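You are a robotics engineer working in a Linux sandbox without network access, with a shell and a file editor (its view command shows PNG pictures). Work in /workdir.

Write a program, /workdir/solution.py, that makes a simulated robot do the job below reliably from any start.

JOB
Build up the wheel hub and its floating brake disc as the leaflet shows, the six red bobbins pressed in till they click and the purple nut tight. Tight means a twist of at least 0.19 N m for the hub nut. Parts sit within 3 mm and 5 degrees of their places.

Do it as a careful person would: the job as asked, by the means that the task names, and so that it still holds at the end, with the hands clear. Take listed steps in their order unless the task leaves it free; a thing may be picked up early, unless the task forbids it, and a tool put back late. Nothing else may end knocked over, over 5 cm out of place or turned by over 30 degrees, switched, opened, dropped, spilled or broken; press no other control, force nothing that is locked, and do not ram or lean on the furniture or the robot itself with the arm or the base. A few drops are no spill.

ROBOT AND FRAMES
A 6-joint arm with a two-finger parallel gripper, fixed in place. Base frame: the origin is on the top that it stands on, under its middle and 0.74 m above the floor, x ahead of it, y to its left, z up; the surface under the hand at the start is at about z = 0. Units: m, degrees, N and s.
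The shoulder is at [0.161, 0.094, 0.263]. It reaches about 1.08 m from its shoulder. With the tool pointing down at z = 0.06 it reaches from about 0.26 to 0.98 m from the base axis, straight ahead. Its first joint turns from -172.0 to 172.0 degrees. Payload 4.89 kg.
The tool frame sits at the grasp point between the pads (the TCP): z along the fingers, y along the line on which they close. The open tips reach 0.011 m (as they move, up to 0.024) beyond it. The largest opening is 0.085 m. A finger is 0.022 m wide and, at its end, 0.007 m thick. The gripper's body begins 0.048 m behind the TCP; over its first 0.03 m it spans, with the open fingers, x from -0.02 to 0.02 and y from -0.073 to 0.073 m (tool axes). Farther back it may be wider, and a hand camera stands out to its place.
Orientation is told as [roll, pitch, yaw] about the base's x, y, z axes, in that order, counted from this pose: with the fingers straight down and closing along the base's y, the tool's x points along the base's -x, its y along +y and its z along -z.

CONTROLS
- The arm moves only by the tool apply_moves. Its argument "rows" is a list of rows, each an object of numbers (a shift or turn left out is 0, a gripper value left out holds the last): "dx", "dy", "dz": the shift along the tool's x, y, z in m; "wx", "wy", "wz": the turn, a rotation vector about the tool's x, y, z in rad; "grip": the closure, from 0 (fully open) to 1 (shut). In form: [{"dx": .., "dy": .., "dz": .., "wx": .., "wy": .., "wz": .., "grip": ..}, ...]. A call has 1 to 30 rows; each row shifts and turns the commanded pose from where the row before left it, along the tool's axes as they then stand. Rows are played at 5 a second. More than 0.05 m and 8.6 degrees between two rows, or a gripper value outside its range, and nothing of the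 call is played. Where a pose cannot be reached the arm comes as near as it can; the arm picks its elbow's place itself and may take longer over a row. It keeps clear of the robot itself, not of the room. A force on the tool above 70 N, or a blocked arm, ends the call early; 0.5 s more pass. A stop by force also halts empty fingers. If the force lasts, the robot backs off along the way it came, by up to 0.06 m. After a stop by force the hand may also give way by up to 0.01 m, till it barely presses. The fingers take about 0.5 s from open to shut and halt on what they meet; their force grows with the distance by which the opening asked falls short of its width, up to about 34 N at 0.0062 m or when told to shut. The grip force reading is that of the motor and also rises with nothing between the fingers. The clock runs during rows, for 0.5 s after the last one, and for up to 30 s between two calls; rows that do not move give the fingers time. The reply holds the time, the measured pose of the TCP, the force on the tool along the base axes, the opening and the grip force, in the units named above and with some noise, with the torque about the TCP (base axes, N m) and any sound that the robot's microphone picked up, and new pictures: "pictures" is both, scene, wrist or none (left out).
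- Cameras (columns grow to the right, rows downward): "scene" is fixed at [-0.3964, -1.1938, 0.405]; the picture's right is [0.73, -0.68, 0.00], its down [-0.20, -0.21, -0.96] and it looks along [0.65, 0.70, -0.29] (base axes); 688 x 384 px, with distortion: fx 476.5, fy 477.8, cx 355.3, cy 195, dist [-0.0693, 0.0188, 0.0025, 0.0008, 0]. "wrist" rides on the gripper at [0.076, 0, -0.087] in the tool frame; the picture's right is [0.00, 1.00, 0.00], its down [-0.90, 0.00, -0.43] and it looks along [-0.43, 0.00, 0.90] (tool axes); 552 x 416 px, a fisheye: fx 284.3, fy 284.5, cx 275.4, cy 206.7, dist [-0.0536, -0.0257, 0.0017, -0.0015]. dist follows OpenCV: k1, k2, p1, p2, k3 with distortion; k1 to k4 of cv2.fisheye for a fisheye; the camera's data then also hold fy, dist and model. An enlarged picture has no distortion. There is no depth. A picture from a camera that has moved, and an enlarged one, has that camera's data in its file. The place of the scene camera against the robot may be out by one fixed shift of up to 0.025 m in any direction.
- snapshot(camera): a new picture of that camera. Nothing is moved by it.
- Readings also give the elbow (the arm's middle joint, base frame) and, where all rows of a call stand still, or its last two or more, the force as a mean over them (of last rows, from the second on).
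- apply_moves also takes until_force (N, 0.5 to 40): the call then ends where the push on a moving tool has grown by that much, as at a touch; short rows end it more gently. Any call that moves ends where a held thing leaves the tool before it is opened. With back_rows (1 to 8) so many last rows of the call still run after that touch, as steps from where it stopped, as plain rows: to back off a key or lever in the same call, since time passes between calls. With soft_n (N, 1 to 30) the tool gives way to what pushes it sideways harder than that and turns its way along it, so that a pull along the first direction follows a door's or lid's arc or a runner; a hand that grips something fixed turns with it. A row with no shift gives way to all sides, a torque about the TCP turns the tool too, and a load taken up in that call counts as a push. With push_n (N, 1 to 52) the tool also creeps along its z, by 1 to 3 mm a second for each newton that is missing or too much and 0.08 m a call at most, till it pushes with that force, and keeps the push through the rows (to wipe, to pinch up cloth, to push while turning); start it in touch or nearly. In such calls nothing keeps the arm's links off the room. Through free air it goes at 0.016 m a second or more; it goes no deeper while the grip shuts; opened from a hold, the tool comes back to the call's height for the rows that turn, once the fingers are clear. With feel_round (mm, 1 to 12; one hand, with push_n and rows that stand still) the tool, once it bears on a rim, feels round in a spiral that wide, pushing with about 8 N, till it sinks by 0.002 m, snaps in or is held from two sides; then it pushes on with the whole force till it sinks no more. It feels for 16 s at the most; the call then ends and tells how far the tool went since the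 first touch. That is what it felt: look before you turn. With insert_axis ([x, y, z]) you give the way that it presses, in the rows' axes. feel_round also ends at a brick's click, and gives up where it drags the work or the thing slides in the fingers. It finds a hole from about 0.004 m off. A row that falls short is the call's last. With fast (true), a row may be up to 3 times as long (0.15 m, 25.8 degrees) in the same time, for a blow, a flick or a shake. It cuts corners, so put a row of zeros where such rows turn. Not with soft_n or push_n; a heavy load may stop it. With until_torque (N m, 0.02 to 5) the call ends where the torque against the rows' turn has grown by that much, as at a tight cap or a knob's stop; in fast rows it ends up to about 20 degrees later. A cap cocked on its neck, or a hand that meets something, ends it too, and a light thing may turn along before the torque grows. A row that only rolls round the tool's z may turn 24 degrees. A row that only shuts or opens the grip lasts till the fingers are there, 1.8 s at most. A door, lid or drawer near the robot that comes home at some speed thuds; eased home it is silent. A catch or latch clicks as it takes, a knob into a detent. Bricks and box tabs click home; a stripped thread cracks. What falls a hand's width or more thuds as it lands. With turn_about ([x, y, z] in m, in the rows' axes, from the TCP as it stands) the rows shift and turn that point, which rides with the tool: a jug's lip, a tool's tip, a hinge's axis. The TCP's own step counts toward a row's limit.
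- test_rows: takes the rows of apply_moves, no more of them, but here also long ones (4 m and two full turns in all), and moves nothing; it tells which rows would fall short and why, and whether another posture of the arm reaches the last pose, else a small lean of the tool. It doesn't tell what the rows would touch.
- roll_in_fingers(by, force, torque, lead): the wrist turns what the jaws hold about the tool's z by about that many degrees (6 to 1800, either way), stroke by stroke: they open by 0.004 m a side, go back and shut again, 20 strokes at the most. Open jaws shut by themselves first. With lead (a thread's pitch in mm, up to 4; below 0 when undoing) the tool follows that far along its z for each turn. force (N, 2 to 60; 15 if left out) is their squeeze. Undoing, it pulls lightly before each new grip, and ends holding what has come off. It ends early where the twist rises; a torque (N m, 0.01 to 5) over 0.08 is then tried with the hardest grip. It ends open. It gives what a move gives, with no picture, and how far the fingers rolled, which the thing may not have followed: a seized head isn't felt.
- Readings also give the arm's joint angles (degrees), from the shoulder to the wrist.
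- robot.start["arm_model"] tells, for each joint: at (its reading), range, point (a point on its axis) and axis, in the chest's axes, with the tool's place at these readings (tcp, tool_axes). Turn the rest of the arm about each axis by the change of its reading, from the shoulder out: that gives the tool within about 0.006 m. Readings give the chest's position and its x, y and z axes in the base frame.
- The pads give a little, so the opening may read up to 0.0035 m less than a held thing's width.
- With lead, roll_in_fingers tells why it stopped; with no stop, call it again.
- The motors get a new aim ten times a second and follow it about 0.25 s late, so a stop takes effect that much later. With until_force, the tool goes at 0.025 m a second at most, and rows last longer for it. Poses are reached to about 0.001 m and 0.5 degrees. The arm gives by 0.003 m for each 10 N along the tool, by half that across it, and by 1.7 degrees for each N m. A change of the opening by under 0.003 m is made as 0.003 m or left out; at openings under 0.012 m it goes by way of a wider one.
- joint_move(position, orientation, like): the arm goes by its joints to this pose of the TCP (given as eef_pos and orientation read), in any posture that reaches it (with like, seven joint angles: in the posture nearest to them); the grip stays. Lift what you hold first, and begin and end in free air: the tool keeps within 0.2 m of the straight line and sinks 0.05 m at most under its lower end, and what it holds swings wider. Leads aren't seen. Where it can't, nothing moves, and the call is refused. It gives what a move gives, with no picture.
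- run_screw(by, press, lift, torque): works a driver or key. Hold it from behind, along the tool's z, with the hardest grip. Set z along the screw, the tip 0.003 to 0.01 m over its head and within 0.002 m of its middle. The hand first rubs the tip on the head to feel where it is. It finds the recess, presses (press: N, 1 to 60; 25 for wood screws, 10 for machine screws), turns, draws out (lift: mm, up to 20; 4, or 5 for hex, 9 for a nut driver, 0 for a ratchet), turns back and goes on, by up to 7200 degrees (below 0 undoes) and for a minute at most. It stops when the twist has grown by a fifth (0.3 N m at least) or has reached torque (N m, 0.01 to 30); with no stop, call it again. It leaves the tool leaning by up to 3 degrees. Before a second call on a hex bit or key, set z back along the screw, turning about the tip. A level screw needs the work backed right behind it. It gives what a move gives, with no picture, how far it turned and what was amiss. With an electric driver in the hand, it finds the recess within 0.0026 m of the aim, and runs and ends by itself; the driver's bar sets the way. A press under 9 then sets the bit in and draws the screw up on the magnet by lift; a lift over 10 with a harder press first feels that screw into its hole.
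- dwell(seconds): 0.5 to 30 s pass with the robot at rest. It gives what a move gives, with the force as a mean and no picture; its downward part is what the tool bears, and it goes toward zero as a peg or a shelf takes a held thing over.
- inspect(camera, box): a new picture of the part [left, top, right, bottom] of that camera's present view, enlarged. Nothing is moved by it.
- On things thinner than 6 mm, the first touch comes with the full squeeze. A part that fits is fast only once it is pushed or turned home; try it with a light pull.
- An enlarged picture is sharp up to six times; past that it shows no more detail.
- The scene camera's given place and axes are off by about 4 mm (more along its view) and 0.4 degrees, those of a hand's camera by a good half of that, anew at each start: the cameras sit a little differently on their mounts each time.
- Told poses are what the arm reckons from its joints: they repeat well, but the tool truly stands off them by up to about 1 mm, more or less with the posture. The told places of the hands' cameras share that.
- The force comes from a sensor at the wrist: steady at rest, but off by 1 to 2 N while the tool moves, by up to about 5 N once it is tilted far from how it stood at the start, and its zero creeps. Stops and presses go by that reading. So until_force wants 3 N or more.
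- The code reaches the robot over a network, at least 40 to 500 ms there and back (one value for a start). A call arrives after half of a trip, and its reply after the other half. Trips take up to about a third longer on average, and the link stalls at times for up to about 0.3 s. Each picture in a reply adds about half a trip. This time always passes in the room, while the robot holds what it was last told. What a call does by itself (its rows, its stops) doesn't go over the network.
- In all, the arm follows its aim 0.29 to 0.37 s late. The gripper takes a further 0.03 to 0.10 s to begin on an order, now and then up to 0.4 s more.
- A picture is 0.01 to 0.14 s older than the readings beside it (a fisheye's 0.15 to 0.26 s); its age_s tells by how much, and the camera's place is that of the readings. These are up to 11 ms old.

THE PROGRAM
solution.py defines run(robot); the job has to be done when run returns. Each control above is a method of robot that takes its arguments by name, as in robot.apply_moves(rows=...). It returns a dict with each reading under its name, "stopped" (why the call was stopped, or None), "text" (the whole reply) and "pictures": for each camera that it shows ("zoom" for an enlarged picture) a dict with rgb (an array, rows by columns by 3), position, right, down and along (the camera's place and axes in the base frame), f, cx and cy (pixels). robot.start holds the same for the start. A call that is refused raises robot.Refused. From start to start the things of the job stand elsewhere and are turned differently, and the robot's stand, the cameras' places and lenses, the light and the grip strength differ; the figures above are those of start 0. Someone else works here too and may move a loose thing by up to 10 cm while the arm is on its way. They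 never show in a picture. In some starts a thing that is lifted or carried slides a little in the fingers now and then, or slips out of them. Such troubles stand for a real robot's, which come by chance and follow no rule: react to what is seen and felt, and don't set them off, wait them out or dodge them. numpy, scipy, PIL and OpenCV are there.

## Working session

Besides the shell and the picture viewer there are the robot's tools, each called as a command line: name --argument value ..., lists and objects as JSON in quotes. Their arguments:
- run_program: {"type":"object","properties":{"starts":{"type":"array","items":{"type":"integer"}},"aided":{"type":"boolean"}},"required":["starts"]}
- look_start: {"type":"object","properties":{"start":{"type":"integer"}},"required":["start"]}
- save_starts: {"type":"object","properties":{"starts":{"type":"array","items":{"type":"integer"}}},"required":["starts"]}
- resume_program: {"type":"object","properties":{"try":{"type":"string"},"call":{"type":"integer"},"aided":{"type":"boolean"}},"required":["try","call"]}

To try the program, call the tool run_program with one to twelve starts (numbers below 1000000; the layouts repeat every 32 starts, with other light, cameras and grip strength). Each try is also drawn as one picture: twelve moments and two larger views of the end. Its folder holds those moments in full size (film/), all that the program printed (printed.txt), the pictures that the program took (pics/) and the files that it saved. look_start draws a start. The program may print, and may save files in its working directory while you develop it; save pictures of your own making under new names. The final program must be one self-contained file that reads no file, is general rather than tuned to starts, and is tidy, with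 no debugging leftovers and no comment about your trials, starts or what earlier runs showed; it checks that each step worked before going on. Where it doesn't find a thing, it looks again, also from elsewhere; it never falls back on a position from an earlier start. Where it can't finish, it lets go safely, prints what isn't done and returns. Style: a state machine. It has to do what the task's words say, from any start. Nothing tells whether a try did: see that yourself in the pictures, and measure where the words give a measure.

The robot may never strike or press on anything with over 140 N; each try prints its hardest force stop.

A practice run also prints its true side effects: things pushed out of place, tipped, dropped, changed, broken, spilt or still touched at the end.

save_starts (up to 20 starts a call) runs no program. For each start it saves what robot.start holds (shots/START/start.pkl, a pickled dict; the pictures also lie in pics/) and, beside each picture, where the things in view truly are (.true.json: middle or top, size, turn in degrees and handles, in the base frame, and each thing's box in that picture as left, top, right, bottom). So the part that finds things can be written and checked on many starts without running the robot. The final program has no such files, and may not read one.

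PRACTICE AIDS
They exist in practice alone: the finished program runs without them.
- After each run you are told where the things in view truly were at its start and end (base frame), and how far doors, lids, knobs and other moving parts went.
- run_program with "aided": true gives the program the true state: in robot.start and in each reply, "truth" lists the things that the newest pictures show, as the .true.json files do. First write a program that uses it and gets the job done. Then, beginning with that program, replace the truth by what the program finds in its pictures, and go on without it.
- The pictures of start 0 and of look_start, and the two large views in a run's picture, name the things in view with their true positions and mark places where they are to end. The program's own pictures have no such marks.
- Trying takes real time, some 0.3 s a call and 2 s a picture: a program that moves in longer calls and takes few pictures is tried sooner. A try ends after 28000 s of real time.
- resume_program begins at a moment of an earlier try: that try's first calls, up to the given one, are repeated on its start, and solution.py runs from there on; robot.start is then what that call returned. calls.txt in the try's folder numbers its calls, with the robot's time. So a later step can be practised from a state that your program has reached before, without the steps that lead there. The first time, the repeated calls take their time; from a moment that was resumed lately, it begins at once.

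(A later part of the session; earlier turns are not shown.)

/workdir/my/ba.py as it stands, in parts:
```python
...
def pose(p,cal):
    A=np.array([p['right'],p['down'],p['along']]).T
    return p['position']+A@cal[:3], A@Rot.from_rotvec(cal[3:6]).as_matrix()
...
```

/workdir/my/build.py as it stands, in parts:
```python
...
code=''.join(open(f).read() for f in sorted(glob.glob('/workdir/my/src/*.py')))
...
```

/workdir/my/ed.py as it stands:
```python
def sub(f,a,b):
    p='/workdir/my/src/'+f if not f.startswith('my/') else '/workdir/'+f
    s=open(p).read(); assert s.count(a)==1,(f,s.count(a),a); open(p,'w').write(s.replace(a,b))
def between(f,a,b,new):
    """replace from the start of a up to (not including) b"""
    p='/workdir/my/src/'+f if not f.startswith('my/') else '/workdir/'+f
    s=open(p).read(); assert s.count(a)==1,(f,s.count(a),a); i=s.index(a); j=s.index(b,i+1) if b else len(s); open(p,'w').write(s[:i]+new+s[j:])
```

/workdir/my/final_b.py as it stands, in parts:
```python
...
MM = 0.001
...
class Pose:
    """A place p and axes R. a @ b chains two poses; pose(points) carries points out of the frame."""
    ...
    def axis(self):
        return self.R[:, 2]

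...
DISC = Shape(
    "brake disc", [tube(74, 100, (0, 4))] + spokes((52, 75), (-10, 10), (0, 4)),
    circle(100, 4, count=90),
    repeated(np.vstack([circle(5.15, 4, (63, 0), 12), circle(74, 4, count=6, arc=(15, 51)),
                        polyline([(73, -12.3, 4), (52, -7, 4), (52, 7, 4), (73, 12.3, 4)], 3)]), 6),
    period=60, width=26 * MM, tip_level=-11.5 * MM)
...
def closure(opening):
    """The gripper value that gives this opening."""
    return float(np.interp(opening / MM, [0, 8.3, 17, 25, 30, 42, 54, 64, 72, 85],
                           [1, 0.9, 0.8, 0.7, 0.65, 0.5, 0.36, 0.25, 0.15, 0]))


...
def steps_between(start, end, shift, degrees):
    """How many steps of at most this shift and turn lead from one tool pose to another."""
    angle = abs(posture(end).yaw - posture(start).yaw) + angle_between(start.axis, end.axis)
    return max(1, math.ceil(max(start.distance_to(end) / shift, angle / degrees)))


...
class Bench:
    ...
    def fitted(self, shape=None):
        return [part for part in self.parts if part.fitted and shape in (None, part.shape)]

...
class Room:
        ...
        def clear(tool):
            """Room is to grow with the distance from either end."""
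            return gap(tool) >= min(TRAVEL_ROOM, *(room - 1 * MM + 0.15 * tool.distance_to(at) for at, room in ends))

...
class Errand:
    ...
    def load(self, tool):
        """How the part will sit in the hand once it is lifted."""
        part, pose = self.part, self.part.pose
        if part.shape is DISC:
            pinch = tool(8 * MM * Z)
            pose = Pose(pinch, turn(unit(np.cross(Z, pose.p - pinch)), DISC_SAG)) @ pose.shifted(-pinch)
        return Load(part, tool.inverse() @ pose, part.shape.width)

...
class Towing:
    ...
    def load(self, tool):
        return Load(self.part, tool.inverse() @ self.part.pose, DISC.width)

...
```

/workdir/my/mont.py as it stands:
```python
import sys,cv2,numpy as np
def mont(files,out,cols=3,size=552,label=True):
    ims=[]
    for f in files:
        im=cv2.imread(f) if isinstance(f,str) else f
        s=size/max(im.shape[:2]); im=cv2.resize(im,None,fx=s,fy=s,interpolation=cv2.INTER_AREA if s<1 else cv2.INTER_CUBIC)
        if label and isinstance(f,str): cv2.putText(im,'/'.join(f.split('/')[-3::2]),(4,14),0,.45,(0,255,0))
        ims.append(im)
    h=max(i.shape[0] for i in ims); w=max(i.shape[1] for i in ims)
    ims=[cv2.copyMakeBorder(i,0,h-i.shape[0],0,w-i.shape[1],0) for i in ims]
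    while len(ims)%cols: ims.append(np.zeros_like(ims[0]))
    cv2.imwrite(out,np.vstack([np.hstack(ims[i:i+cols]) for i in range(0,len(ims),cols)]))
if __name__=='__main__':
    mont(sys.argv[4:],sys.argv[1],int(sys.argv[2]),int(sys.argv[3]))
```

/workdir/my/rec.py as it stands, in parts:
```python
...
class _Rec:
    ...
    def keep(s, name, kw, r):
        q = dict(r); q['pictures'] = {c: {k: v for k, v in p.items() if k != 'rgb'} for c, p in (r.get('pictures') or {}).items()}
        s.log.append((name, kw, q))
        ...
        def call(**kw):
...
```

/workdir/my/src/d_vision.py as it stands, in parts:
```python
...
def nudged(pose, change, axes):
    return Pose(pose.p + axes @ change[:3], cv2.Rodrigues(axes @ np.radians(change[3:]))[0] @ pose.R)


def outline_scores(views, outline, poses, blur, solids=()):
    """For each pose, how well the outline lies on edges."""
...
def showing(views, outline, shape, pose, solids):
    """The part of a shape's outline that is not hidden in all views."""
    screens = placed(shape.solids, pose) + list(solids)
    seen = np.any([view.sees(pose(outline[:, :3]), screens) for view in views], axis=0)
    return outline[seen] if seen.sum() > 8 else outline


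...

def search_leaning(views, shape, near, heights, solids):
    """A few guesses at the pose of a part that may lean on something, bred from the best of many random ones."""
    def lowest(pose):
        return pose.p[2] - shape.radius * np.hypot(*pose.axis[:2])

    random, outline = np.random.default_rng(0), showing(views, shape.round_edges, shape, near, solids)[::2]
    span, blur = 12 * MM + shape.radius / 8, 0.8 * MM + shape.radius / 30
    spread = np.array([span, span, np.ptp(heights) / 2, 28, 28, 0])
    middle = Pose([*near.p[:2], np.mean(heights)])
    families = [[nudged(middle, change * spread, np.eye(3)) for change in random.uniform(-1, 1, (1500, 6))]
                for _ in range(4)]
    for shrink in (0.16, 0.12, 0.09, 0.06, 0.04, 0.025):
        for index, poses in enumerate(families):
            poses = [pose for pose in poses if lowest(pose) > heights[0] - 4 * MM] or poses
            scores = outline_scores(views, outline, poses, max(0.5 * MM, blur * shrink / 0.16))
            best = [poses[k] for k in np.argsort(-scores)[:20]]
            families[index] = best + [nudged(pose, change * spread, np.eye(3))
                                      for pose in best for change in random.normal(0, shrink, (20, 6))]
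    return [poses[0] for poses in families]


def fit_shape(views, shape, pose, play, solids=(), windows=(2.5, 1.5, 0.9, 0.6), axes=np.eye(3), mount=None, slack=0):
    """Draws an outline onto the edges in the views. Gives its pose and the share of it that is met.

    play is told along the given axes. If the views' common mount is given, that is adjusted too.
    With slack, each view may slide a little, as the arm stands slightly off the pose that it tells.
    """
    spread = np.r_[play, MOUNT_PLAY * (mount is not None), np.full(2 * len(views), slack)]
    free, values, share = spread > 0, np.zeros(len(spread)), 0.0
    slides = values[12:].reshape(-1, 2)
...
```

```bash
cd /workdir && cat my/src/h_arm.py; sed -n 55,112p my/src/c_robot.py; cat my/replay.py; cat my/dev.py; cat my/build.py
```

```text
# ---------------------------------------------------------------------------------------------
# Guarded motion
# ---------------------------------------------------------------------------------------------

ROWS_PER_CALL = 30
REST_ROWS = 3
STIFFNESS = 2700            # N/m, of the arm along its tool


class Hitch(Exception):
    """A step did not go as it should, so what is known has to be checked again."""


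def rows_through(start, poses):
    rows = []
    for before, after in zip([start] + poses, poses):
        step = np.r_[(after.p - before.p) @ before.R, before.rotation_to(after)]
        rows.append(dict(zip(("dx", "dy", "dz", "wx", "wy", "wz"), step.round(7).tolist())))
    return rows


class Arm:
    """The robot with what it last told. tool is the measured pose, aim the commanded one."""

    def __init__(self, robot):
        self.robot, self.mount, self.load, self.heard = robot, np.zeros(6), None, ""
        self.note(robot.start)
        self.aim = self.tool
        self.first_view = self.view(robot.start["pictures"]["wrist"])

    def note(self, reply):
        """Takes in a reply. Gives why its call was stopped, or None."""
        axes = Rotation.from_euler("xyz", reply["orientation"], degrees=True).as_matrix() @ FINGERS_DOWN
        self.tool, self.opening = Pose(reply["eef_pos"], axes), reply["opening"]
        self.force = np.array(reply.get("mean force", reply["contact_force"]))
        self.heard += "".join(line for line in reply["text"].splitlines() if line.startswith("heard"))
        return reply["stopped"]

    def view(self, picture):
        return View(picture, self.tool, max(self.opening, 0), self.mount)

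    def wide_look(self):
        return self.view(self.robot.snapshot(camera="wrist")["pictures"]["wrist"])

    def close_look(self, points):
        """An enlarged picture that takes in these points."""
        uv = self.first_view.project((self.first_view.tool @ self.tool.inverse())(points))
        half = np.clip(np.ptp(uv, axis=0).max() / 2 + 4, 46, 135)
        centre = np.clip((uv.min(0) + uv.max(0)) / 2, half + 1, np.array(self.first_view.rgb.shape[1::-1]) - half - 1)
        corners = np.r_[centre - half, centre + half].round().astype(int).tolist()
        return self.view(self.robot.inspect(camera="wrist", box=corners)["pictures"]["zoom"])

    def play(self, poses, rows_per_call=ROWS_PER_CALL, **options):
        """Goes through poses, one to a row. Gives why it was stopped early, or None."""
        for first in range(0, len(poses), rows_per_call):
            batch, opening = poses[first:first + rows_per_call], self.opening
            stopped = self.note(self.robot.apply_moves(rows=rows_through(self.aim, batch), **options))
            self.aim = batch[-1]
            if stopped:
                on_line = "row's line" in stopped and self.aim.angle_to(self.tool) < 2
                self.aim = Pose(self.tool.p, self.aim.R) if on_line else self.tool
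            if self.load and ("left the tool" in (stopped or "") or abs(self.opening - opening) > 1.6 * MM):
                self.note_slip()
            if stopped:
                return stopped
        return None

    def note_slip(self):
        """Lets the fingers settle, to tell whether they still hold anything."""
        load, part = self.load, self.load.part
        self.note(self.robot.dwell(seconds=1))
        load.width = self.opening
        if self.opening > 2 * MM:
            raise Hitch(f"the {part.shape.name} has turned in the fingers")
        self.load, part.pose, part.examined = None, flat_pose(self.tool(load.grip.p) * [1, 1, 0]), False
        raise Hitch(f"the {part.shape.name} slipped out of the fingers")

    def set_opening(self, opening):
        if abs(opening - self.opening) > 2 * MM or self.load:
            self.note(self.robot.apply_moves(rows=[{"grip": closure(opening)}]))

    def reaches(self, path):
        rows = rows_through(self.aim, traced([self.aim] + path, 1, 50)[1:])
        return len(rows) <= ROWS_PER_CALL and "fall short" not in self.robot.test_rows(rows=rows)["text"]

    def travel(self, path):
        """Goes through free air, easing in and out of each leg. The heavy disc goes by feel, in short hops."""
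        heavy = self.load and self.load.part.shape is DISC
        shift, degrees = (0.014, 3.5) if heavy else (0.022, 5) if self.load else (0.03, 5.5)
        batches = [[]]
        for start, end in zip([self.aim] + path, path):
            count = steps_between(start, end, shift, degrees) + 1
            t = np.arange(1, count + 1) / count
            leg = glide(start, end, t * t * (3 - 2 * t)) + [end] * (REST_ROWS if end is path[-1] else 1)
            if len(batches[-1]) + len(leg) > ROWS_PER_CALL:
                batches.append([])
            batches[-1] += leg
        for batch in filter(None, batches):
            stopped = self.play(batch, 6, until_force=11) if heavy else self.play(batch)
            if stopped or self.tool.distance_to(self.aim) > 12 * MM or self.tool.angle_to(self.aim) > 4:
                self.aim = self.tool
                raise Hitch(f"the arm did not get through ({stopped or 'it fell short'})")
        if self.tool.distance_to(self.aim) > 2 * MM:
            self.aim = self.tool
            self.play([self.aim.toward(path[-1], 0.5)] + [path[-1]] * REST_ROWS)

    def align(self, target, point, within=0.45 * MM, degrees=2.0):
        """Takes up the arm's play, so that a point of the tool comes where a target pose has it."""
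        for attempt in range(5):
            turning = attempt < 2 and self.tool.angle_to(target) > degrees
            miss = target(point) - self.tool(point)
            if not turning and np.linalg.norm(miss * [1, 1, 0.4]) < within:
                return
            axes = target.R @ self.tool.R.T @ self.aim.R if turning else self.aim.R
            aim = Pose(self.aim(point) + 0.8 * miss - axes @ point, axes)
            self.play(traced([self.aim, aim], 8 * MM, 3)[1:] + [aim] * (REST_ROWS - 1))

    def feel(self, step, force, pace=4 * MM):
        """Moves straight, unless it meets this force. Gives whether it did."""
        count = min(math.ceil(np.linalg.norm(step) / pace) + 1, ROWS_PER_CALL - REST_ROWS)
        poses = [self.aim.shifted(step * k / count) for k in range(1, count + 1)]
        return self.play(poses + poses[-1:] * (REST_ROWS - 1), until_force=force) is not None

    def feel_to(self, target, point, force, pace=4 * MM):
        return self.feel(target(point) - self.tool(point), force, pace)


    balls: np.ndarray       # the forearm and the wrist, as rows of x, y, z and radius
    elbow: np.ndarray       # the two ends of its housing, which could touch the wall
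    shoulder: Solid         # its housing, which the hand could touch


def posture(tool):
    """Closed-form inverse kinematics with the elbow up."""
    wrist = tool.p - TOOL_LENGTH * tool.axis
    out = level_distance(wrist, BASE_AXIS)
    if out < WRIST_OFFSET + 0.02:
        return Posture(9, 0, np.array([[*wrist, 0.062]]), BASE_AXIS[None], SHOULDER)
    swivel = heading(wrist - BASE_AXIS) - np.degrees(np.arcsin(WRIST_OFFSET / out))
    ahead, side = bearing_to(swivel), bearing_to(swivel + 90)
    back = unit(np.cross(side, tool.axis))
    knuckle = wrist + WRIST_LINK * back - WRIST_OFFSET * side
    x, z = (knuckle - BASE_AXIS) @ ahead, knuckle[2] - BASE_AXIS[2]
    cosine = (x * x + z * z - UPPER_ARM ** 2 - FOREARM ** 2) / (2 * UPPER_ARM * FOREARM)
    bend = np.arccos(np.clip(cosine, -1, 1))
    shoulder = np.arctan2(x, z) - np.arctan2(FOREARM * np.sin(bend), UPPER_ARM + FOREARM * np.cos(bend))
    pitch = wrap(np.degrees(shoulder + bend + np.arctan2(-back[2], -back @ ahead)) - 100) + 100
    roll = np.degrees(np.arctan2(-back @ tool.R[:, 1], back @ tool.R[:, 0]))
    elbow = BASE_AXIS + UPPER_ARM * (np.sin(shoulder) * ahead + np.cos(shoulder) * Z)
    forearm, upper_arm = np.linspace(elbow, knuckle, 9), np.linspace(elbow, BASE_AXIS, 6) + UPPER_ARM_OFFSET * side
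    from_post = min(np.hypot(*(link - POST)[:, :2].T).min() - least for link, least in
                    ((forearm, 0.085), (np.linspace(elbow, upper_arm[0], 5), 0.102), (upper_arm, 0.117)))
    strain = max(0, (cosine - 0.8) / 0.17, (np.degrees(bend) - 142) / 15.5, (abs(roll) - 145) / 25,
                 (abs(swivel) - 145) / 20, (abs(pitch - 103) - 140) / 20,
                 (abs(angle_between(side, tool.axis) - 90) - 45) / 25, 1 - from_post / 0.035)
    balls = np.vstack([np.c_[forearm[3:], np.full(6, 0.05)],
                       np.c_[np.linspace(knuckle, wrist + WRIST_LINK * back, 3), np.full(3, 0.062)],
                       [[*wrist, 0.062], [*(wrist + 0.05 * tool.axis), 0.05]]])
    housing = SHOULDER.at(Pose(BASE_AXIS, np.array([Z, ahead, side]).T))
    yaw = swivel - roll + wrap(tool.yaw - swivel + roll)
    return Posture(strain, yaw, balls, np.array([elbow, elbow + 0.17 * side]), housing)


def glide(start, end, shares):
    """Poses on the way between two tool poses, turning the way that the last joint allows."""
    spin = posture(end).yaw - posture(start).yaw
    unspun = Pose(end.p, turn(Z, -spin) @ end.R)
    poses = [start.toward(unspun, share) for share in shares]
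    return [Pose(pose.p, turn(Z, spin * share) @ pose.R) for pose, share in zip(poses, shares)]


def steps_between(start, end, shift, degrees):
    """How many steps of at most this shift and turn lead from one tool pose to another."""
    angle = abs(posture(end).yaw - posture(start).yaw) + angle_between(start.axis, end.axis)
    return max(1, math.ceil(max(start.distance_to(end) / shift, angle / degrees)))


def traced(path, shift, degrees):
    """The poses along a path of tool poses, in steps of at most this shift and turn."""
    poses = [path[0]]
    for start, end in zip(path, path[1:]):
        poses += glide(start, end, np.linspace(0, 1, 1 + steps_between(start, end, shift, degrees))[1:])
    return poses


"""replay.py RUN [src]: feeds a try's replies to its own solution.py (or to the present source); keeps every fit in FITS."""
from dev import *
import io,contextlib,os
class End(Exception): pass
def load_log(run):
    log=pickle.load(open(f'/workdir/runs/{run}/log.pkl','rb'))
    files=sorted(glob.glob(f'/workdir/runs/{run}/pics/*.png'),key=lambda f:(int(os.path.basename(f).split('_')[0]),f))
    it=iter(files)
    for n,(name,kw,r) in enumerate(log):
        for c in sorted(r['pictures']):
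            f=next(it); assert f.endswith(c+'.png'),(f,c,n); r['pictures'][c]['file']=f
    return log
def with_rgb(r):
    for p in r['pictures'].values():
        if 'rgb' not in p: p['rgb']=cv2.imread(p['file'])[...,::-1].copy()
    return r
class Replay:
    class Refused(Exception): pass
    def __init__(s,log,upto): s.log,s.n,s.upto=log,0,upto; s.start=with_rgb(log[0][2])
    def __getattr__(s,name):
        def call(**kw):
            s.n+=1
            if s.n>=len(s.log) or s.n>s.upto: raise End('end')
            if s.log[s.n][0]!=name: raise End(f'out of step at {s.n}: {name} vs {s.log[s.n][0]}')
            return with_rgb(s.log[s.n][2])
        return call
def replay(run,upto=10**6,present=False,quiet=True):
    src=''.join(open(f).read() for f in sorted(glob.glob('/workdir/my/src/*.py')))+open('/workdir/my/rec.py').read() if present else open(f'/workdir/runs/{run}/solution.py').read()
    m=types.ModuleType('rp'); sys.modules['rp']=m; exec(compile(src,'rp.py','exec'),m.__dict__)
    m.FITS=[]; rec=m._Rec(Replay(load_log(run),upto)); m._HOOK=lambda *a:m.FITS.append((rec.n,)+a)
    m.A=m._begin(rec) if hasattr(m,"_begin") else m.Assembly(rec)
    with contextlib.redirect_stdout(io.StringIO() if quiet else sys.stdout):
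        try: m.A.run()
        except Exception as e: print(repr(e),file=sys.stderr)
    return m
def views_at(run,ns,mount=None):
    """the pictures of these calls as views of the present source"""
    log=load_log(run); out=[]
    if mount is None:
        t=re.search(r'mount \[(.*?)\] \[(.*?)\]',open(glob.glob(f'/workdir/runs/{run}/[dp][er][vi]*.txt')[0]).read()); mount=np.r_[np.array(t[1].split(),float)/1000,np.radians(np.array(t[2].split(),float))]
    for n in ns:
        r=[x[2] for x in log[:n+1] if 'eef_pos' in x[2] and x[0]=='apply_moves' or x[0] in('start','roll_in_fingers')][-1]
        out.append(View(list(with_rgb(log[n][2])['pictures'].values())[-1],tool_of(r),r['opening'],mount))
    return out
def pics(run): return [(n,os.path.basename(p['file'])) for n,(a,k,r) in enumerate(load_log(run)) for p in r['pictures'].values()]
def calls(run,a,b):
    for n,(name,kw,r) in enumerate(load_log(run)):
        if a<=n<=b:
            if name=='apply_moves':
                rows=kw['rows']; s=sum(np.array([x.get(k,0) for k in('dx','dy','dz')]) for x in rows)*1000
                print(n,len(rows),s.round(1),rows[0].get('grip',''),kw.get('until_force',''),r['eef_pos'],r['orientation'],r['contact_force'],r['opening'],r['grasp_force'],(r['stopped'] or '')[:40])
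            else: print(n,name)
def overlay(m,fits,out='my/a.png',cols=4,size=400):
    ims=[]
    for n,name,views,shape,pose,r,a,k in fits:
        sh=getattr(sol,[x for x in dir(sol) if isinstance(getattr(sol,x),Shape) and getattr(sol,x).name==shape.name][0])
        for v in views:
            im=draw(v,[(sh,r[0])]); cv2.putText(im,f'#{n} {name} {r[1]:.2f}',(6,22),0,.7,(255,255,255),2); ims.append(im)
    mont(ims,out,cols,size)
import sys,glob,pickle,json,types,re
sys.path.insert(0,'/workdir/my')
import numpy as np,cv2
np.set_printoptions(precision=4,suppress=True,linewidth=200)
src=''.join(open(f).read() for f in sorted(glob.glob('/workdir/my/src/*.py')))
sol=types.ModuleType('sol'); sys.modules['sol']=sol
import linecache; linecache.cache['sol.py']=(len(src),None,src.splitlines(True),'sol.py')
exec(compile(src,'sol.py','exec'),sol.__dict__)
from sol import *
from mont import mont
from base import rot_of
def tool_of(r): return Pose(r['eef_pos'],rot_of(r['orientation']))
def view_of(r,cam='wrist',mount=np.zeros(6),pic=None): return View(pic or r['pictures'][cam],tool_of(r),r['opening'],mount)
def draw(v,items=(),mask=True):
    im=(255*(v.rgb[...,::-1]/255)**.75).astype(np.uint8).copy()
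    if mask: im[v.usable<.5]=im[v.usable<.5]//2+np.array([60,0,0],np.uint8)
    for sh,pose in items:
        P=pose(sh.outline[:,:3]) if sh is not BOBBIN else pose(np.vstack([circle(8.5,19)[:,:3],circle(8.5,10)[:,:3],circle(4.8,1,count=20)[:,:3]]))
        for u,o in zip(v.project(P),v.sees(P,placed(sh.solids,pose))):
            if abs(u).max()<3000: cv2.circle(im,tuple(int(round(c*16)) for c in u),14,(0,255,0) if o else (255,0,255),-1,cv2.LINE_AA,4)
    return im
NAMES={'disc carrier':CARRIER,'floating brake disc':DISC,'toothed ring':TOOTHED_RING,'wheel bearing':BEARING,'bearing spacer':SPACER,'disc bobbin':BOBBIN,'hub nut':NUT}
def truth_of(i):
    T={}
    L=json.load(open(f'/workdir/shots/{i}/pics/000_scene.true.json'))['things']+json.load(open(f'/workdir/shots/{i}/pics/000_wrist.true.json'))['things']
    for f in glob.glob(f'/workdir/runs/014_start{i}/survey.pkl'):
        for r in pickle.load(open(f,'rb')): L+=r['truth']
    for x in L: T[x['name'],tuple(x['centre'])]=x
    return list(T.values())
def ps(p): return f"({p.p[0]*1000:.1f},{p.p[1]*1000:.1f},{p.p[2]*1000:.1f}) yaw {p.yaw:.1f} tilt {p.tilt:.1f}"
def unpack(v):
    rgb,p,R,f,c,model,dist,tp,tR,op,mount=v
    return View(dict(rgb=rgb,position=p,right=R[:,0],down=R[:,1],along=R[:,2],f=f[0],fy=f[1],cx=c[0],cy=c[1],model=model,dist=dist),Pose(tp,tR),op,mount)
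def solids_of(L): return [Solid(a,b,c,Pose(p,R)) for a,b,c,p,R in L]
SH={s.name:s for s in (CARRIER,DISC,BOBBIN,TOOTHED_RING,BEARING,SPACER,NUT)}
import glob,sys
"""build.py [final | resume RUN CALL [state [stop]]]"""
code=''.join(open(f).read() for f in sorted(glob.glob('/workdir/my/src/*.py')))
if sys.argv[1:]!=['final']: code+=open('/workdir/my/rec.py').read()
if sys.argv[1:]==['fresh']: code=code.replace('_RESUME = None','_RESUME = dict(fresh=1)')
if sys.argv[1:2]==['resume']:
    from replay import *
    m=replay(sys.argv[2],int(sys.argv[3]))
    g={}; exec(open('/workdir/my/rec.py').read().split('def _pack')[1].split('def _unpack')[0].join(['def _pack','']),g)
    R=dict(bench=g['_pack'](m.A.bench),mount=m.A.arm.mount.tolist(),state=(sys.argv[4:5] or ['recover'])[0],stop=int((sys.argv[5:6] or [0])[0]))
    code=code.replace('_RESUME = None','_RESUME = '+repr(R)); print(len(m.A.bench.fitted()),'fitted')
open('/workdir/solution.py','w').write(code); compile(code,'solution.py','exec'); print(len(code.splitlines()),'lines')
```

```bash
cd /workdir && python3 - <<'E'
import sys; sys.path.insert(0,'my')
import cv2
from mont import mont
fs=['086_zoom','103_wrist','106_wrist','110_wrist','113_wrist','116_wrist','120_wrist','124_zoom','127_zoom','131_zoom','134_zoom','138_zoom']
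mont([cv2.imread(f'runs/043_start339/pics/{f}.png') for f in fs],'my/a.png',4,420)
E
sed -n 225,342p my/src/d_vision.py; cat my/rec.py
```

```text
    def apply(x):
        values[free] = x * spread[free]
        if mount is not None:
            mount[:] = values[6:12]
        return nudged(pose, values[:6], axes)

    def misses(x):
        now = apply(x)
        return np.concatenate([((view.project(now(points)) + slide * scale - target) * across).sum(1)
                               for slide, (view, scale, points, target, across) in zip(slides, pairs)])

    def costs(x):
        gaps = misses(x)
        return np.r_[np.sign(gaps) * np.sqrt(np.log1p(gaps ** 2)), 0.5 * x]

    values[6:12] = 0 if mount is None else mount
    x = values[free] / spread[free]
    for window in windows:
        now, pairs, seen_count = apply(x), [], 0
        edges = moved_outline(shape.outline, now)
        for view, slide in zip(views, slides):
            scale = view.pixels_per_metre(now.p)
            reach = window * MM * scale
            uv, across = view.normals(edges)
            uv += slide * scale
            offset, found = view.nearest_edges(uv, across, max(2.0, reach))
            seen = view.sees(edges[:, :3], placed(shape.solids, now) + list(solids))
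            seen_count += seen.sum()
            use, targets = seen & found, uv + offset[:, None] * across
            pairs.append((view, scale, shape.outline[use, :3], targets[use], across[use] / max(0.6, reach / 3)))
        if sum(len(pair[2]) for pair in pairs) < 12:
            return pose, 0.0
        x = least_squares(costs, x, max_nfev=12, x_scale="jac").x
        share = (np.abs(misses(x)) < 1.5).sum() / max(seen_count, 0.3 * len(shape.outline))
    return apply(x), share


def refit(views, shape, pose, play, solids=(), axes=np.eye(3)):
    """Corrects a pose that is known to a few mm."""
    windows = np.geomspace(max(1.2, 45 * shape.radius), 0.5, 4)
    rough = search_shape(views, shape, pose, 5 * MM, solids, any_turn=False, axes=axes)
    return fit_shape(views, shape, rough, play, solids, windows, axes)


COMPASS = circle(1 / MM, 0, count=72)[:, :2]


def red_border(view, near):
    """The pixel places round the red patch that lies nearest to a point, or None."""
    red = (view.colours[..., 0] > 0.68) & (view.colours[..., 0] + 0.6 * view.colours[..., 1] > 0.6)
    red = cv2.morphologyEx(red.astype(np.uint8), cv2.MORPH_OPEN, np.ones((5, 5)))
    scale, centre = view.pixels_per_metre(near), view.project(near)
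    patches = [c for c in cv2.findContours(red, cv2.RETR_EXTERNAL, cv2.CHAIN_APPROX_NONE)[0]
               if cv2.contourArea(c) > (7 * MM * scale) ** 2]
    patch = max(patches, key=lambda c: cv2.pointPolygonTest(c, tuple(centre), True), default=None)
    if patch is None or cv2.pointPolygonTest(patch, tuple(centre), True) < -15 * MM * scale:
        return None
    return patch[::max(1, len(patch) // 90), 0].astype(float)


def fit_silhouette(views, borders, head):
    """Draws a bobbin's silhouette onto red borders, starting from a pose of its head."""
    def pose_at(x):
        return nudged(head, np.r_[x * [20 * MM, 20 * MM, 20 * MM, 30, 30], 0], head.R) @ Pose(-BOBBIN_HEAD)

    def misses(x):
        now, gaps = pose_at(x), []
        for view, border in zip(views, borders):
            extents = [(view.project(now(rims[:, :3])) @ COMPASS.T).max(0) for rims in BOBBIN_RIMS]
            outside = np.min([(border @ COMPASS.T - extent).max(1) for extent in extents], axis=0) + 0.5
            gaps.append(outside / view.pixels_per_metre(now.p) / (0.3 * MM))
        return np.concatenate(gaps + [x])

    x = np.zeros(5)
    for width in (6, 1):
        x = least_squares(misses, x, loss="cauchy", f_scale=width, max_nfev=25, x_scale="jac").x
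    return pose_at(x)


def triangulate(views, pixels):
    rays = [view.rays(uv)[0] for view, uv in zip(views, pixels)]
    across = [np.eye(3) - np.outer(ray, ray) for ray in rays]
    return np.linalg.solve(sum(across), sum(a @ view.camera.p for a, view in zip(across, views)))


def bobbin_guesses(views, near):
    """Poses, any way round, in which a bobbin would fill the red patch near a point."""
    borders = [red_border(view, near) for view in views]
    if any(border is None for border in borders):
        return []
    middle = triangulate(views, [border.mean(0) for border in borders])
    axes = [Z, -Z] + [bearing_to(a) for a in range(0, 360, 60)]
    starts = [Pose(middle + 2 * MM * axis, swing(Z, axis)) for axis in axes]
    guesses = [fit_silhouette(views, borders, start) for start in starts]
    plumb = [Pose(guess(BOBBIN_HEAD), start.R) @ Pose(-BOBBIN_HEAD) for guess, start in zip(guesses[:2], starts)]
    return guesses + plumb


def recognise(views, shape, near, heights, solids):
    """The pose of a part, between two heights, from close views of where it is thought to be, and how well it fits."""
    def best(guesses, windows):
        play = ANY_WAY * [1, 1, 1, 1, 1, shape.period > 0]
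        fits = [fit_shape(views, shape, guess, play, solids, windows, slack=VIEW_SLACK) for guess in guesses]
        fits = [(pose, share) for pose, share in fits
                if heights[0] - 2.5 * MM < pose(shape.skin)[:, 2].min() < heights[1] + 5 * MM]
        return max(fits, key=lambda fit: fit[1], default=(near, 0.0))

    if shape is BOBBIN:
        return best(bobbin_guesses(views, near(13 * MM * Z)), (1.2, 0.7, 0.5))
    level = search_shape(views, shape, near, 12 * MM, solids, axes=near.R)
    pose, share = best([level], (2.5, 1.5, 0.9, 0.6))
    if share > SURE_FIT:
        return pose, share
    leaning = [search_shape(views, shape, guess, 3 * MM, solids, axes=guess.R)
               for guess in search_leaning(views, shape, near, heights, solids)]
    return best([level] + leaning, (2.5, 1.5, 0.9, 0.6))




# ======================= development only =======================
import pickle as _pk, time as _tm
_RESUME = None
_TRUTH = []
def _ps(p): return f"({p.p[0]*1000:.1f},{p.p[1]*1000:.1f},{p.p[2]*1000:.1f})y{p.yaw:.1f}t{p.tilt:.1f}"
class _Rec:
    def __init__(s, robot):
        s.r, s.start, s.Refused, s.log, s.n, s.t = robot, robot.start, robot.Refused, [], 0, 0
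        s.keep('start', {}, robot.start)
    def keep(s, name, kw, r):
        q = dict(r); q['pictures'] = {c: {k: v for k, v in p.items() if k != 'rgb'} for c, p in (r.get('pictures') or {}).items()}
        s.log.append((name, kw, q))
    def __getattr__(s, name):
        def call(**kw):
            r = getattr(s.r, name)(**kw); s.keep(name, kw, r); s.n += 1; s.t = r.get('time', s.t)
            if r.get('truth') and r.get('pictures'): _TRUTH[:] = r['truth']
            heard = [l for l in r['text'].splitlines() if l.startswith('heard')]
            if name == 'test_rows':
                pass
            elif r.get('stopped') or heard or name == 'roll_in_fingers':
                print(f"      #{s.n} p={r['eef_pos']} F={r['contact_force']} M={r['moment']}", (r['stopped'] or '')[:70], *heard)
            return r
        return call
def _wrap():
    g = globals()
    def state(name):
        f = getattr(Assembly, name)
        def w(self):
            t = _tm.process_time(); n = self.robot.n
            if name not in ('choose', 'accept', 'pick', 'lift', 'report'): print(f"#{n} {self.robot.t:.0f}s {name} {self.part.shape.name if self.part else ''}")
            r = f(self)
            if name == 'calibrate': print('   hub', _ps(self.bench.hub), 'mount', (self.arm.mount[:3]*1000).round(1), np.degrees(self.arm.mount[3:]).round(2))
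            if name == 'take_stock':
                inv = self.bench.hub.inverse()
                print('  ', ' '.join(f"{p.shape.name[:4]}{(p.pose.p*1000).round().astype(int).tolist()}".replace(', ', ',') for p in self.bench.loose()))
                print('  ', *[f"{k.name} {_ps(inv @ v)}" for k, v in self.bench.furniture.items()])
            if name == 'approach' and r == self.pick: print(f"   {type(self.errand).__name__ if not isinstance(self.errand, Errand) else 'fit' if self.errand.spots is None else 'park'} lean {lean_of(self.berth.tool):.0f} yaw {self.berth.tool.yaw:.0f} open {self.berth.opening*1000:.0f} cost {self.berth.cost:.0f}")
            if name in ('lower', 'park'): print('   left at', _ps(self.part.pose), 'goal', _ps(self.goal))
            if _tm.process_time() - t > 12: print(f'   cpu {_tm.process_time() - t:.0f}s')
            return r
        w.__name__ = name; setattr(Assembly, name, w)
    for name in 'seek_hub survey calibrate take_stock search choose examine approach pick lift tow drag carry lower park press tighten accept recover withdraw report'.split(): state(name)
    def fit(name):
        f = g[name]
        def w(views, shape, pose, *a, **k):
            r = f(views, shape, pose, *a, **k)
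            d = (r[0].p - pose.p) * 1000
            e = ''
            mid = r[0](Z * shape.height / 2)
            T = [t for t in _TRUTH if shape.name.split()[-1] in t['name'] and ('spacer' in t['name']) == (shape is SPACER) and math.dist(t['centre'], mid) < 0.03]
            if T:
                t = min(T, key=lambda t: math.dist(t['centre'], mid)); e = f" err={((mid - t['centre']) * 1000).round(1).tolist()}".replace(', ', ',')
            print(f"   {name[:3]} {shape.name[:4]} {_ps(r[0])} d={d.round(1).tolist()} a={angle_between(r[0].axis, pose.axis):.1f} s={r[1]:.2f}".replace(', ', ',') + e)
            if _HOOK: _HOOK(name, views, shape, pose, r, a, k)
            return r
        g[name] = w
    fit('recognise'); fit('refit')
    f = Assembly.sight
    def sight(self, goal):
        r = f(self, goal); print('   sight', ((r.p - goal.p) * 1000).round(2)); return r
    Assembly.sight = sight
_HOOK = None
_wrap()
def _pack(b):
    P = lambda p: (p.p.tolist(), p.R.tolist())
    return (P(b.hub), {k.name: P(v) for k, v in b.furniture.items()}, [(p.shape.name, P(p.pose), p.examined, p.fitted) for p in b.parts], b.edge.tolist())
def _unpack(s):
    S = {v.name: v for v in globals().values() if isinstance(v, Shape)}; P = lambda p: Pose(p[0], np.array(p[1]))
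    return Bench(P(s[0]), {S[k]: P(v) for k, v in s[1].items()}, [Part(S[n], P(p), e, f) for n, p, e, f in s[2]], edge=np.array(s[3], np.float32))
def _begin(r):
    A = Assembly(r)
    if _RESUME and 'bench' in _RESUME:
        A.bench, A.calibrated = _unpack(_RESUME['bench']), True
        A.arm.mount[:] = _RESUME['mount']
        A.seek_hub = getattr(A, _RESUME['state'])
        if _RESUME.get('stop'):
            acc = A.accept
            def accept():
                n = acc(); return A.report if len(A.bench.fitted()) >= _RESUME['stop'] else n
            A.accept = accept
    return A
def run(robot):
    import sys, io
    if _RESUME:
        s = dict(robot.dwell(seconds=0.5)); s['pictures'] = {c: robot.snapshot(camera=c)['pictures'][c] for c in (['wrist'] if 'bench' in _RESUME else ['scene', 'wrist'])}; robot.start = s
    r = _Rec(robot)
    out, sys.stdout = sys.stdout, io.StringIO()
    try: _begin(r).run()
    finally:
        t, sys.stdout = sys.stdout.getvalue(), out
        open('dev.txt', 'w').write(t)
        print(' | '.join(l[9:70] if l[0] == 'H' else l[:60] for l in t.splitlines() if l[:1] in 'HNT' and l)[-500:])
        _pk.dump(r.log, open('log.pkl', 'wb'))
```

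View /workdir/my/a.png

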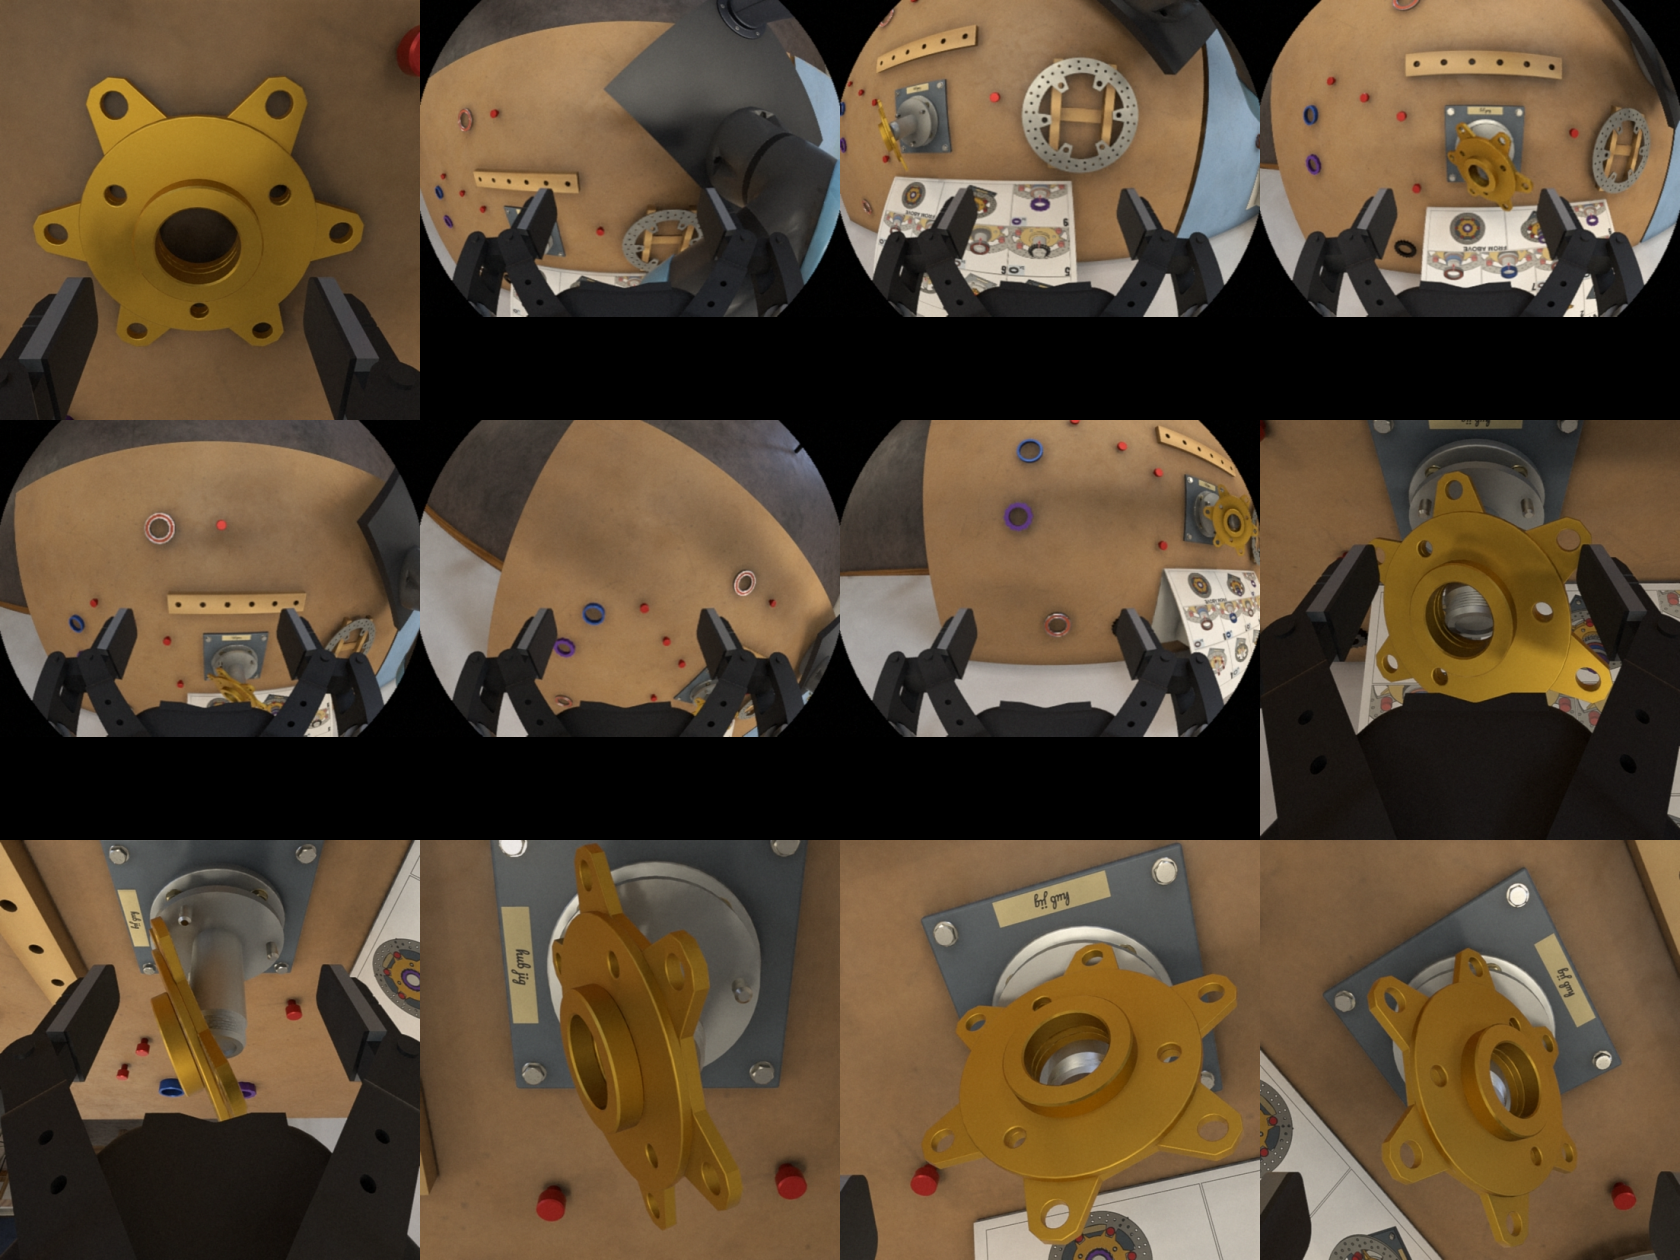

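```bash
cd /workdir && python3 my/build.py fresh && cat my/ed.py && cat runs/043_start339/pics/131_zoom.json | head -c 700
```

```text
2155 lines
def sub(f,a,b):
    p='/workdir/my/src/'+f if not f.startswith('my/') else '/workdir/'+f
    s=open(p).read(); assert s.count(a)==1,(f,s.count(a),a); open(p,'w').write(s.replace(a,b))
def between(f,a,b,new):
    """replace from the start of a up to (not including) b"""
    p='/workdir/my/src/'+f if not f.startswith('my/') else '/workdir/'+f
    s=open(p).read(); assert s.count(a)==1,(f,s.count(a),a); i=s.index(a); j=s.index(b,i+1) if b else len(s); open(p,'w').write(s[:i]+new+s[j:])
{"position": [0.446, -0.0613, 0.3081], "right": [0.7097, 0.7045, -0.0002], "down": [0.6229, -0.6274, 0.4674], "along": [0.3291, -0.3319, -0.884], "f": 825.5, "cx": 287.5, "cy": 303.8, "age_s": 0.166}
```

resume_program --try "043_start339" --call 80

```text
start 339: the program ran to its end; ended at 792 s after 271 calls; force stops 0; side effects: none; picture: runs/044_start339/film.png
truly, at the start (base frame, m): disc carrier middle [0.724, -0.256, 0.01], turned 136.0 degrees; floating brake disc middle [0.3, 0.099, 0.024], turned -40.0 degrees; toothed ring middle [0.84, -0.074, 0.005], turned -122.0 degrees; wheel bearing middle [0.419, -0.435, 0.005], turned -50.0 degrees; bearing spacer middle [0.735, -0.454, 0.008], turned -33.0 degrees; wheel bearing middle [0.935, -0.184, 0.005], turned 148.0 degrees; disc bobbin middle [0.34, -0.363, 0.01], turned -7.0 degrees; disc bobbin middle [0.584, -0.273, 0.01], turned 89.0 degrees; disc bobbin middle [0.38, -0.029, 0.01], turned -173.0 degrees; disc bobbin middle [0.605, -0.206, 0.01], turned -16.0 degrees; disc bobbin middle [0.635, -0.444, 0.01], turned -74.0 degrees; disc bobbin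 middle [0.672, -0.162, 0.01], turned 71.0 degrees; hub nut middle [0.832, -0.384, 0.006], turned -76.0 degrees; leaflet middle [0.616, 0.099, 0.133], turned -45.0 degrees; disc rest middle [0.3, 0.099, 0.011], turned -48.0 degrees
truly, at the end (base frame, m): disc carrier middle [0.533, -0.131, 0.109], turned -153.0 degrees; floating brake disc middle [0.3, 0.099, 0.024], turned -40.0 degrees; toothed ring middle [0.84, -0.074, 0.005], turned -122.0 degrees; wheel bearing middle [0.419, -0.435, 0.005], turned -50.0 degrees; bearing spacer middle [0.735, -0.454, 0.008], turned -33.0 degrees; wheel bearing middle [0.935, -0.184, 0.005], turned 148.0 degrees; disc bobbin middle [0.34, -0.363, 0.01], turned -7.0 degrees; disc bobbin middle [0.584, -0.273, 0.01], turned 89.0 degrees; disc bobbin middle [0.38, -0.029, 0.01], turned -173.0 degrees; disc bobbin middle [0.608, -0.353, 0.01], turned -16.0 degrees; disc bobbin middle [0.635, -0.444, 0.01], turned -74.0 degrees; disc bobbin middle [0.672, -0.162, 0.01], turned 71.0 degrees; hub nut middle [0.832, -0.384, 0.006], turned -76.0 degrees; bobbin board middle [0.417, -0.233, 0.009], turned -45.0 degrees; leaflet middle [0.616, 0.099, 0.133], turned -45.0 degrees
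seek_hub: the hub jig is not to be seen | calibrate: the hub jig did not show clearly | calibrate: the hub jig did not show clearly | calibrate: the hub jig did not show clearly | calibrate: the hub jig did not show clearly | calibrate: the hub jig did not show clearly | calibrate: the hub jig did not show clearly | Not finished: the hub jig did not show clearly. Not fitted:
```

```bash
cd /workdir && cat > my/e29.py <<'E'
from ed import *
sub('my/rec.py',"_TRUTH = []\n","_TRUTH = []\n_DROP = None\n_ARMED = []\n")
sub('my/rec.py',"""        def call(**kw):
            r = getattr(s.r, name)(**kw); s.keep""","""        def call(**kw):
            if name == 'apply_moves' and _ARMED and _ARMED[0] <= len(kw['rows']):
                k, width = _ARMED[0], _ARMED[1]; _ARMED.clear()
                rows = [dict(row) for row in kw['rows'][:k + 2]] + [{}] * 2; rows[k - 1]['grip'] = closure(width + 0.012)
                s.r.apply_moves(**dict(kw, rows=rows))
                r = dict(s.r.apply_moves(rows=[{'dz': -0.03}] + [{}] * 2)); r = dict(s.r.apply_moves(rows=[{'grip': 1}])); r['stopped'] = 'it left the tool'
                s.keep(name, kw, r); s.n += 1; print(f"      #{s.n} DROP at {r['eef_pos']}"); return r
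            if name == 'apply_moves' and _ARMED: _ARMED[0] -= len(kw['rows'])
            r = getattr(s.r, name)(**kw); s.keep""")
sub('my/rec.py',"""    if _RESUME and 'bench' in _RESUME:""","""    if _DROP:
        left, random, travel, carry, accept0 = dict(_DROP), np.random.default_rng(int(abs(r.start['eef_pos'][0]) * 1e4) + int(r.start['pictures']['scene']['f'] * 10) if 'scene' in r.start['pictures'] else 0), A.arm.travel, A.carry, A.accept
        def dropping(path):
            A.arm.travel = travel
            shift, degrees = (0.014, 3.5) if A.part.shape is DISC else (0.022, 5)
            total = sum(steps_between(a, b, shift, degrees) + 2 for a, b in zip([A.arm.aim] + path, path))
            _ARMED[:] = [max(1, int(total * random.uniform(left.get('from', 0.1), 0.95))), A.arm.load.width]
            try: travel(path)
            finally: _ARMED.clear()
        def carry_():
            name = A.part.shape.name
            if left.get(name, 0) > 0 and A.errand.spots is None and (name not in ('bobbin', 'bearing') or random.random() < 0.6):
                left[name] -= 1; A.arm.travel = dropping; A.hitches = A.tries = 0
            return carry()
        carry_.__name__ = 'carry'; A.carry = carry_
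        def accept_():
            n = accept0(); return A.report if len(A.bench.fitted()) >= left.get('stop', 99) else n
        accept_.__name__ = 'accept'; A.accept = accept_
    if _RESUME and 'bench' in _RESUME:""")
sub('my/build.py',"if sys.argv[1:]==['fresh']","if sys.argv[1:2]==['drop']: code=code.replace('_DROP = None','_DROP = '+sys.argv[2])\nif sys.argv[1:]==['fresh']")

# steep parts
between('d_vision.py','def search_leaning(','def fit_shape(','''def breed(score, middle, spread, shrinks, count):
    """A few poses that score well, bred from the best of many random ones. score rates a list of poses."""
    def offspring(parents, changes):
        return [nudged(pose, change * spread, np.eye(3)) for pose in parents for change in changes()]

    random, winners = np.random.default_rng(0), []
    for _ in range(count):
        poses = offspring([middle], lambda: random.uniform(-1, 1, (1500, 6)))
        for shrink in shrinks:
            best = [poses[k] for k in np.argsort(-score(poses, shrink / shrinks[0]))[:20]]
            poses = best + offspring(best, lambda: random.normal(0, shrink, (20, 6)))
        winners.append(poses[0])
    return winners


def search_leaning(views, shape, near, heights, solids):
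    """A few guesses, by its edges, at the pose of a part that may lean on something."""
    def score(poses, coarseness):
        sunk = [pose.p[2] - shape.radius * np.hypot(*pose.axis[:2]) < heights[0] - 4 * MM for pose in poses]
        return outline_scores(views, outline, poses, max(0.5 * MM, blur * coarseness)) - sunk

    outline = showing(views, shape.round_edges, shape, near, solids)[::2]
    span, blur = 12 * MM + shape.radius / 8, 0.8 * MM + shape.radius / 30
    spread = np.array([span, span, np.ptp(heights) / 2, 28, 28, 0])
    return breed(score, Pose([*near.p[:2], np.mean(heights)]), spread, (0.16, 0.12, 0.09, 0.06, 0.04, 0.025), 4)


''')
E
cd my && python3 e29.py && cd .. && python3 my/build.py drop "{'carrier':3,'stop':1,'from':0.45}"
```

```text
2188 lines
```

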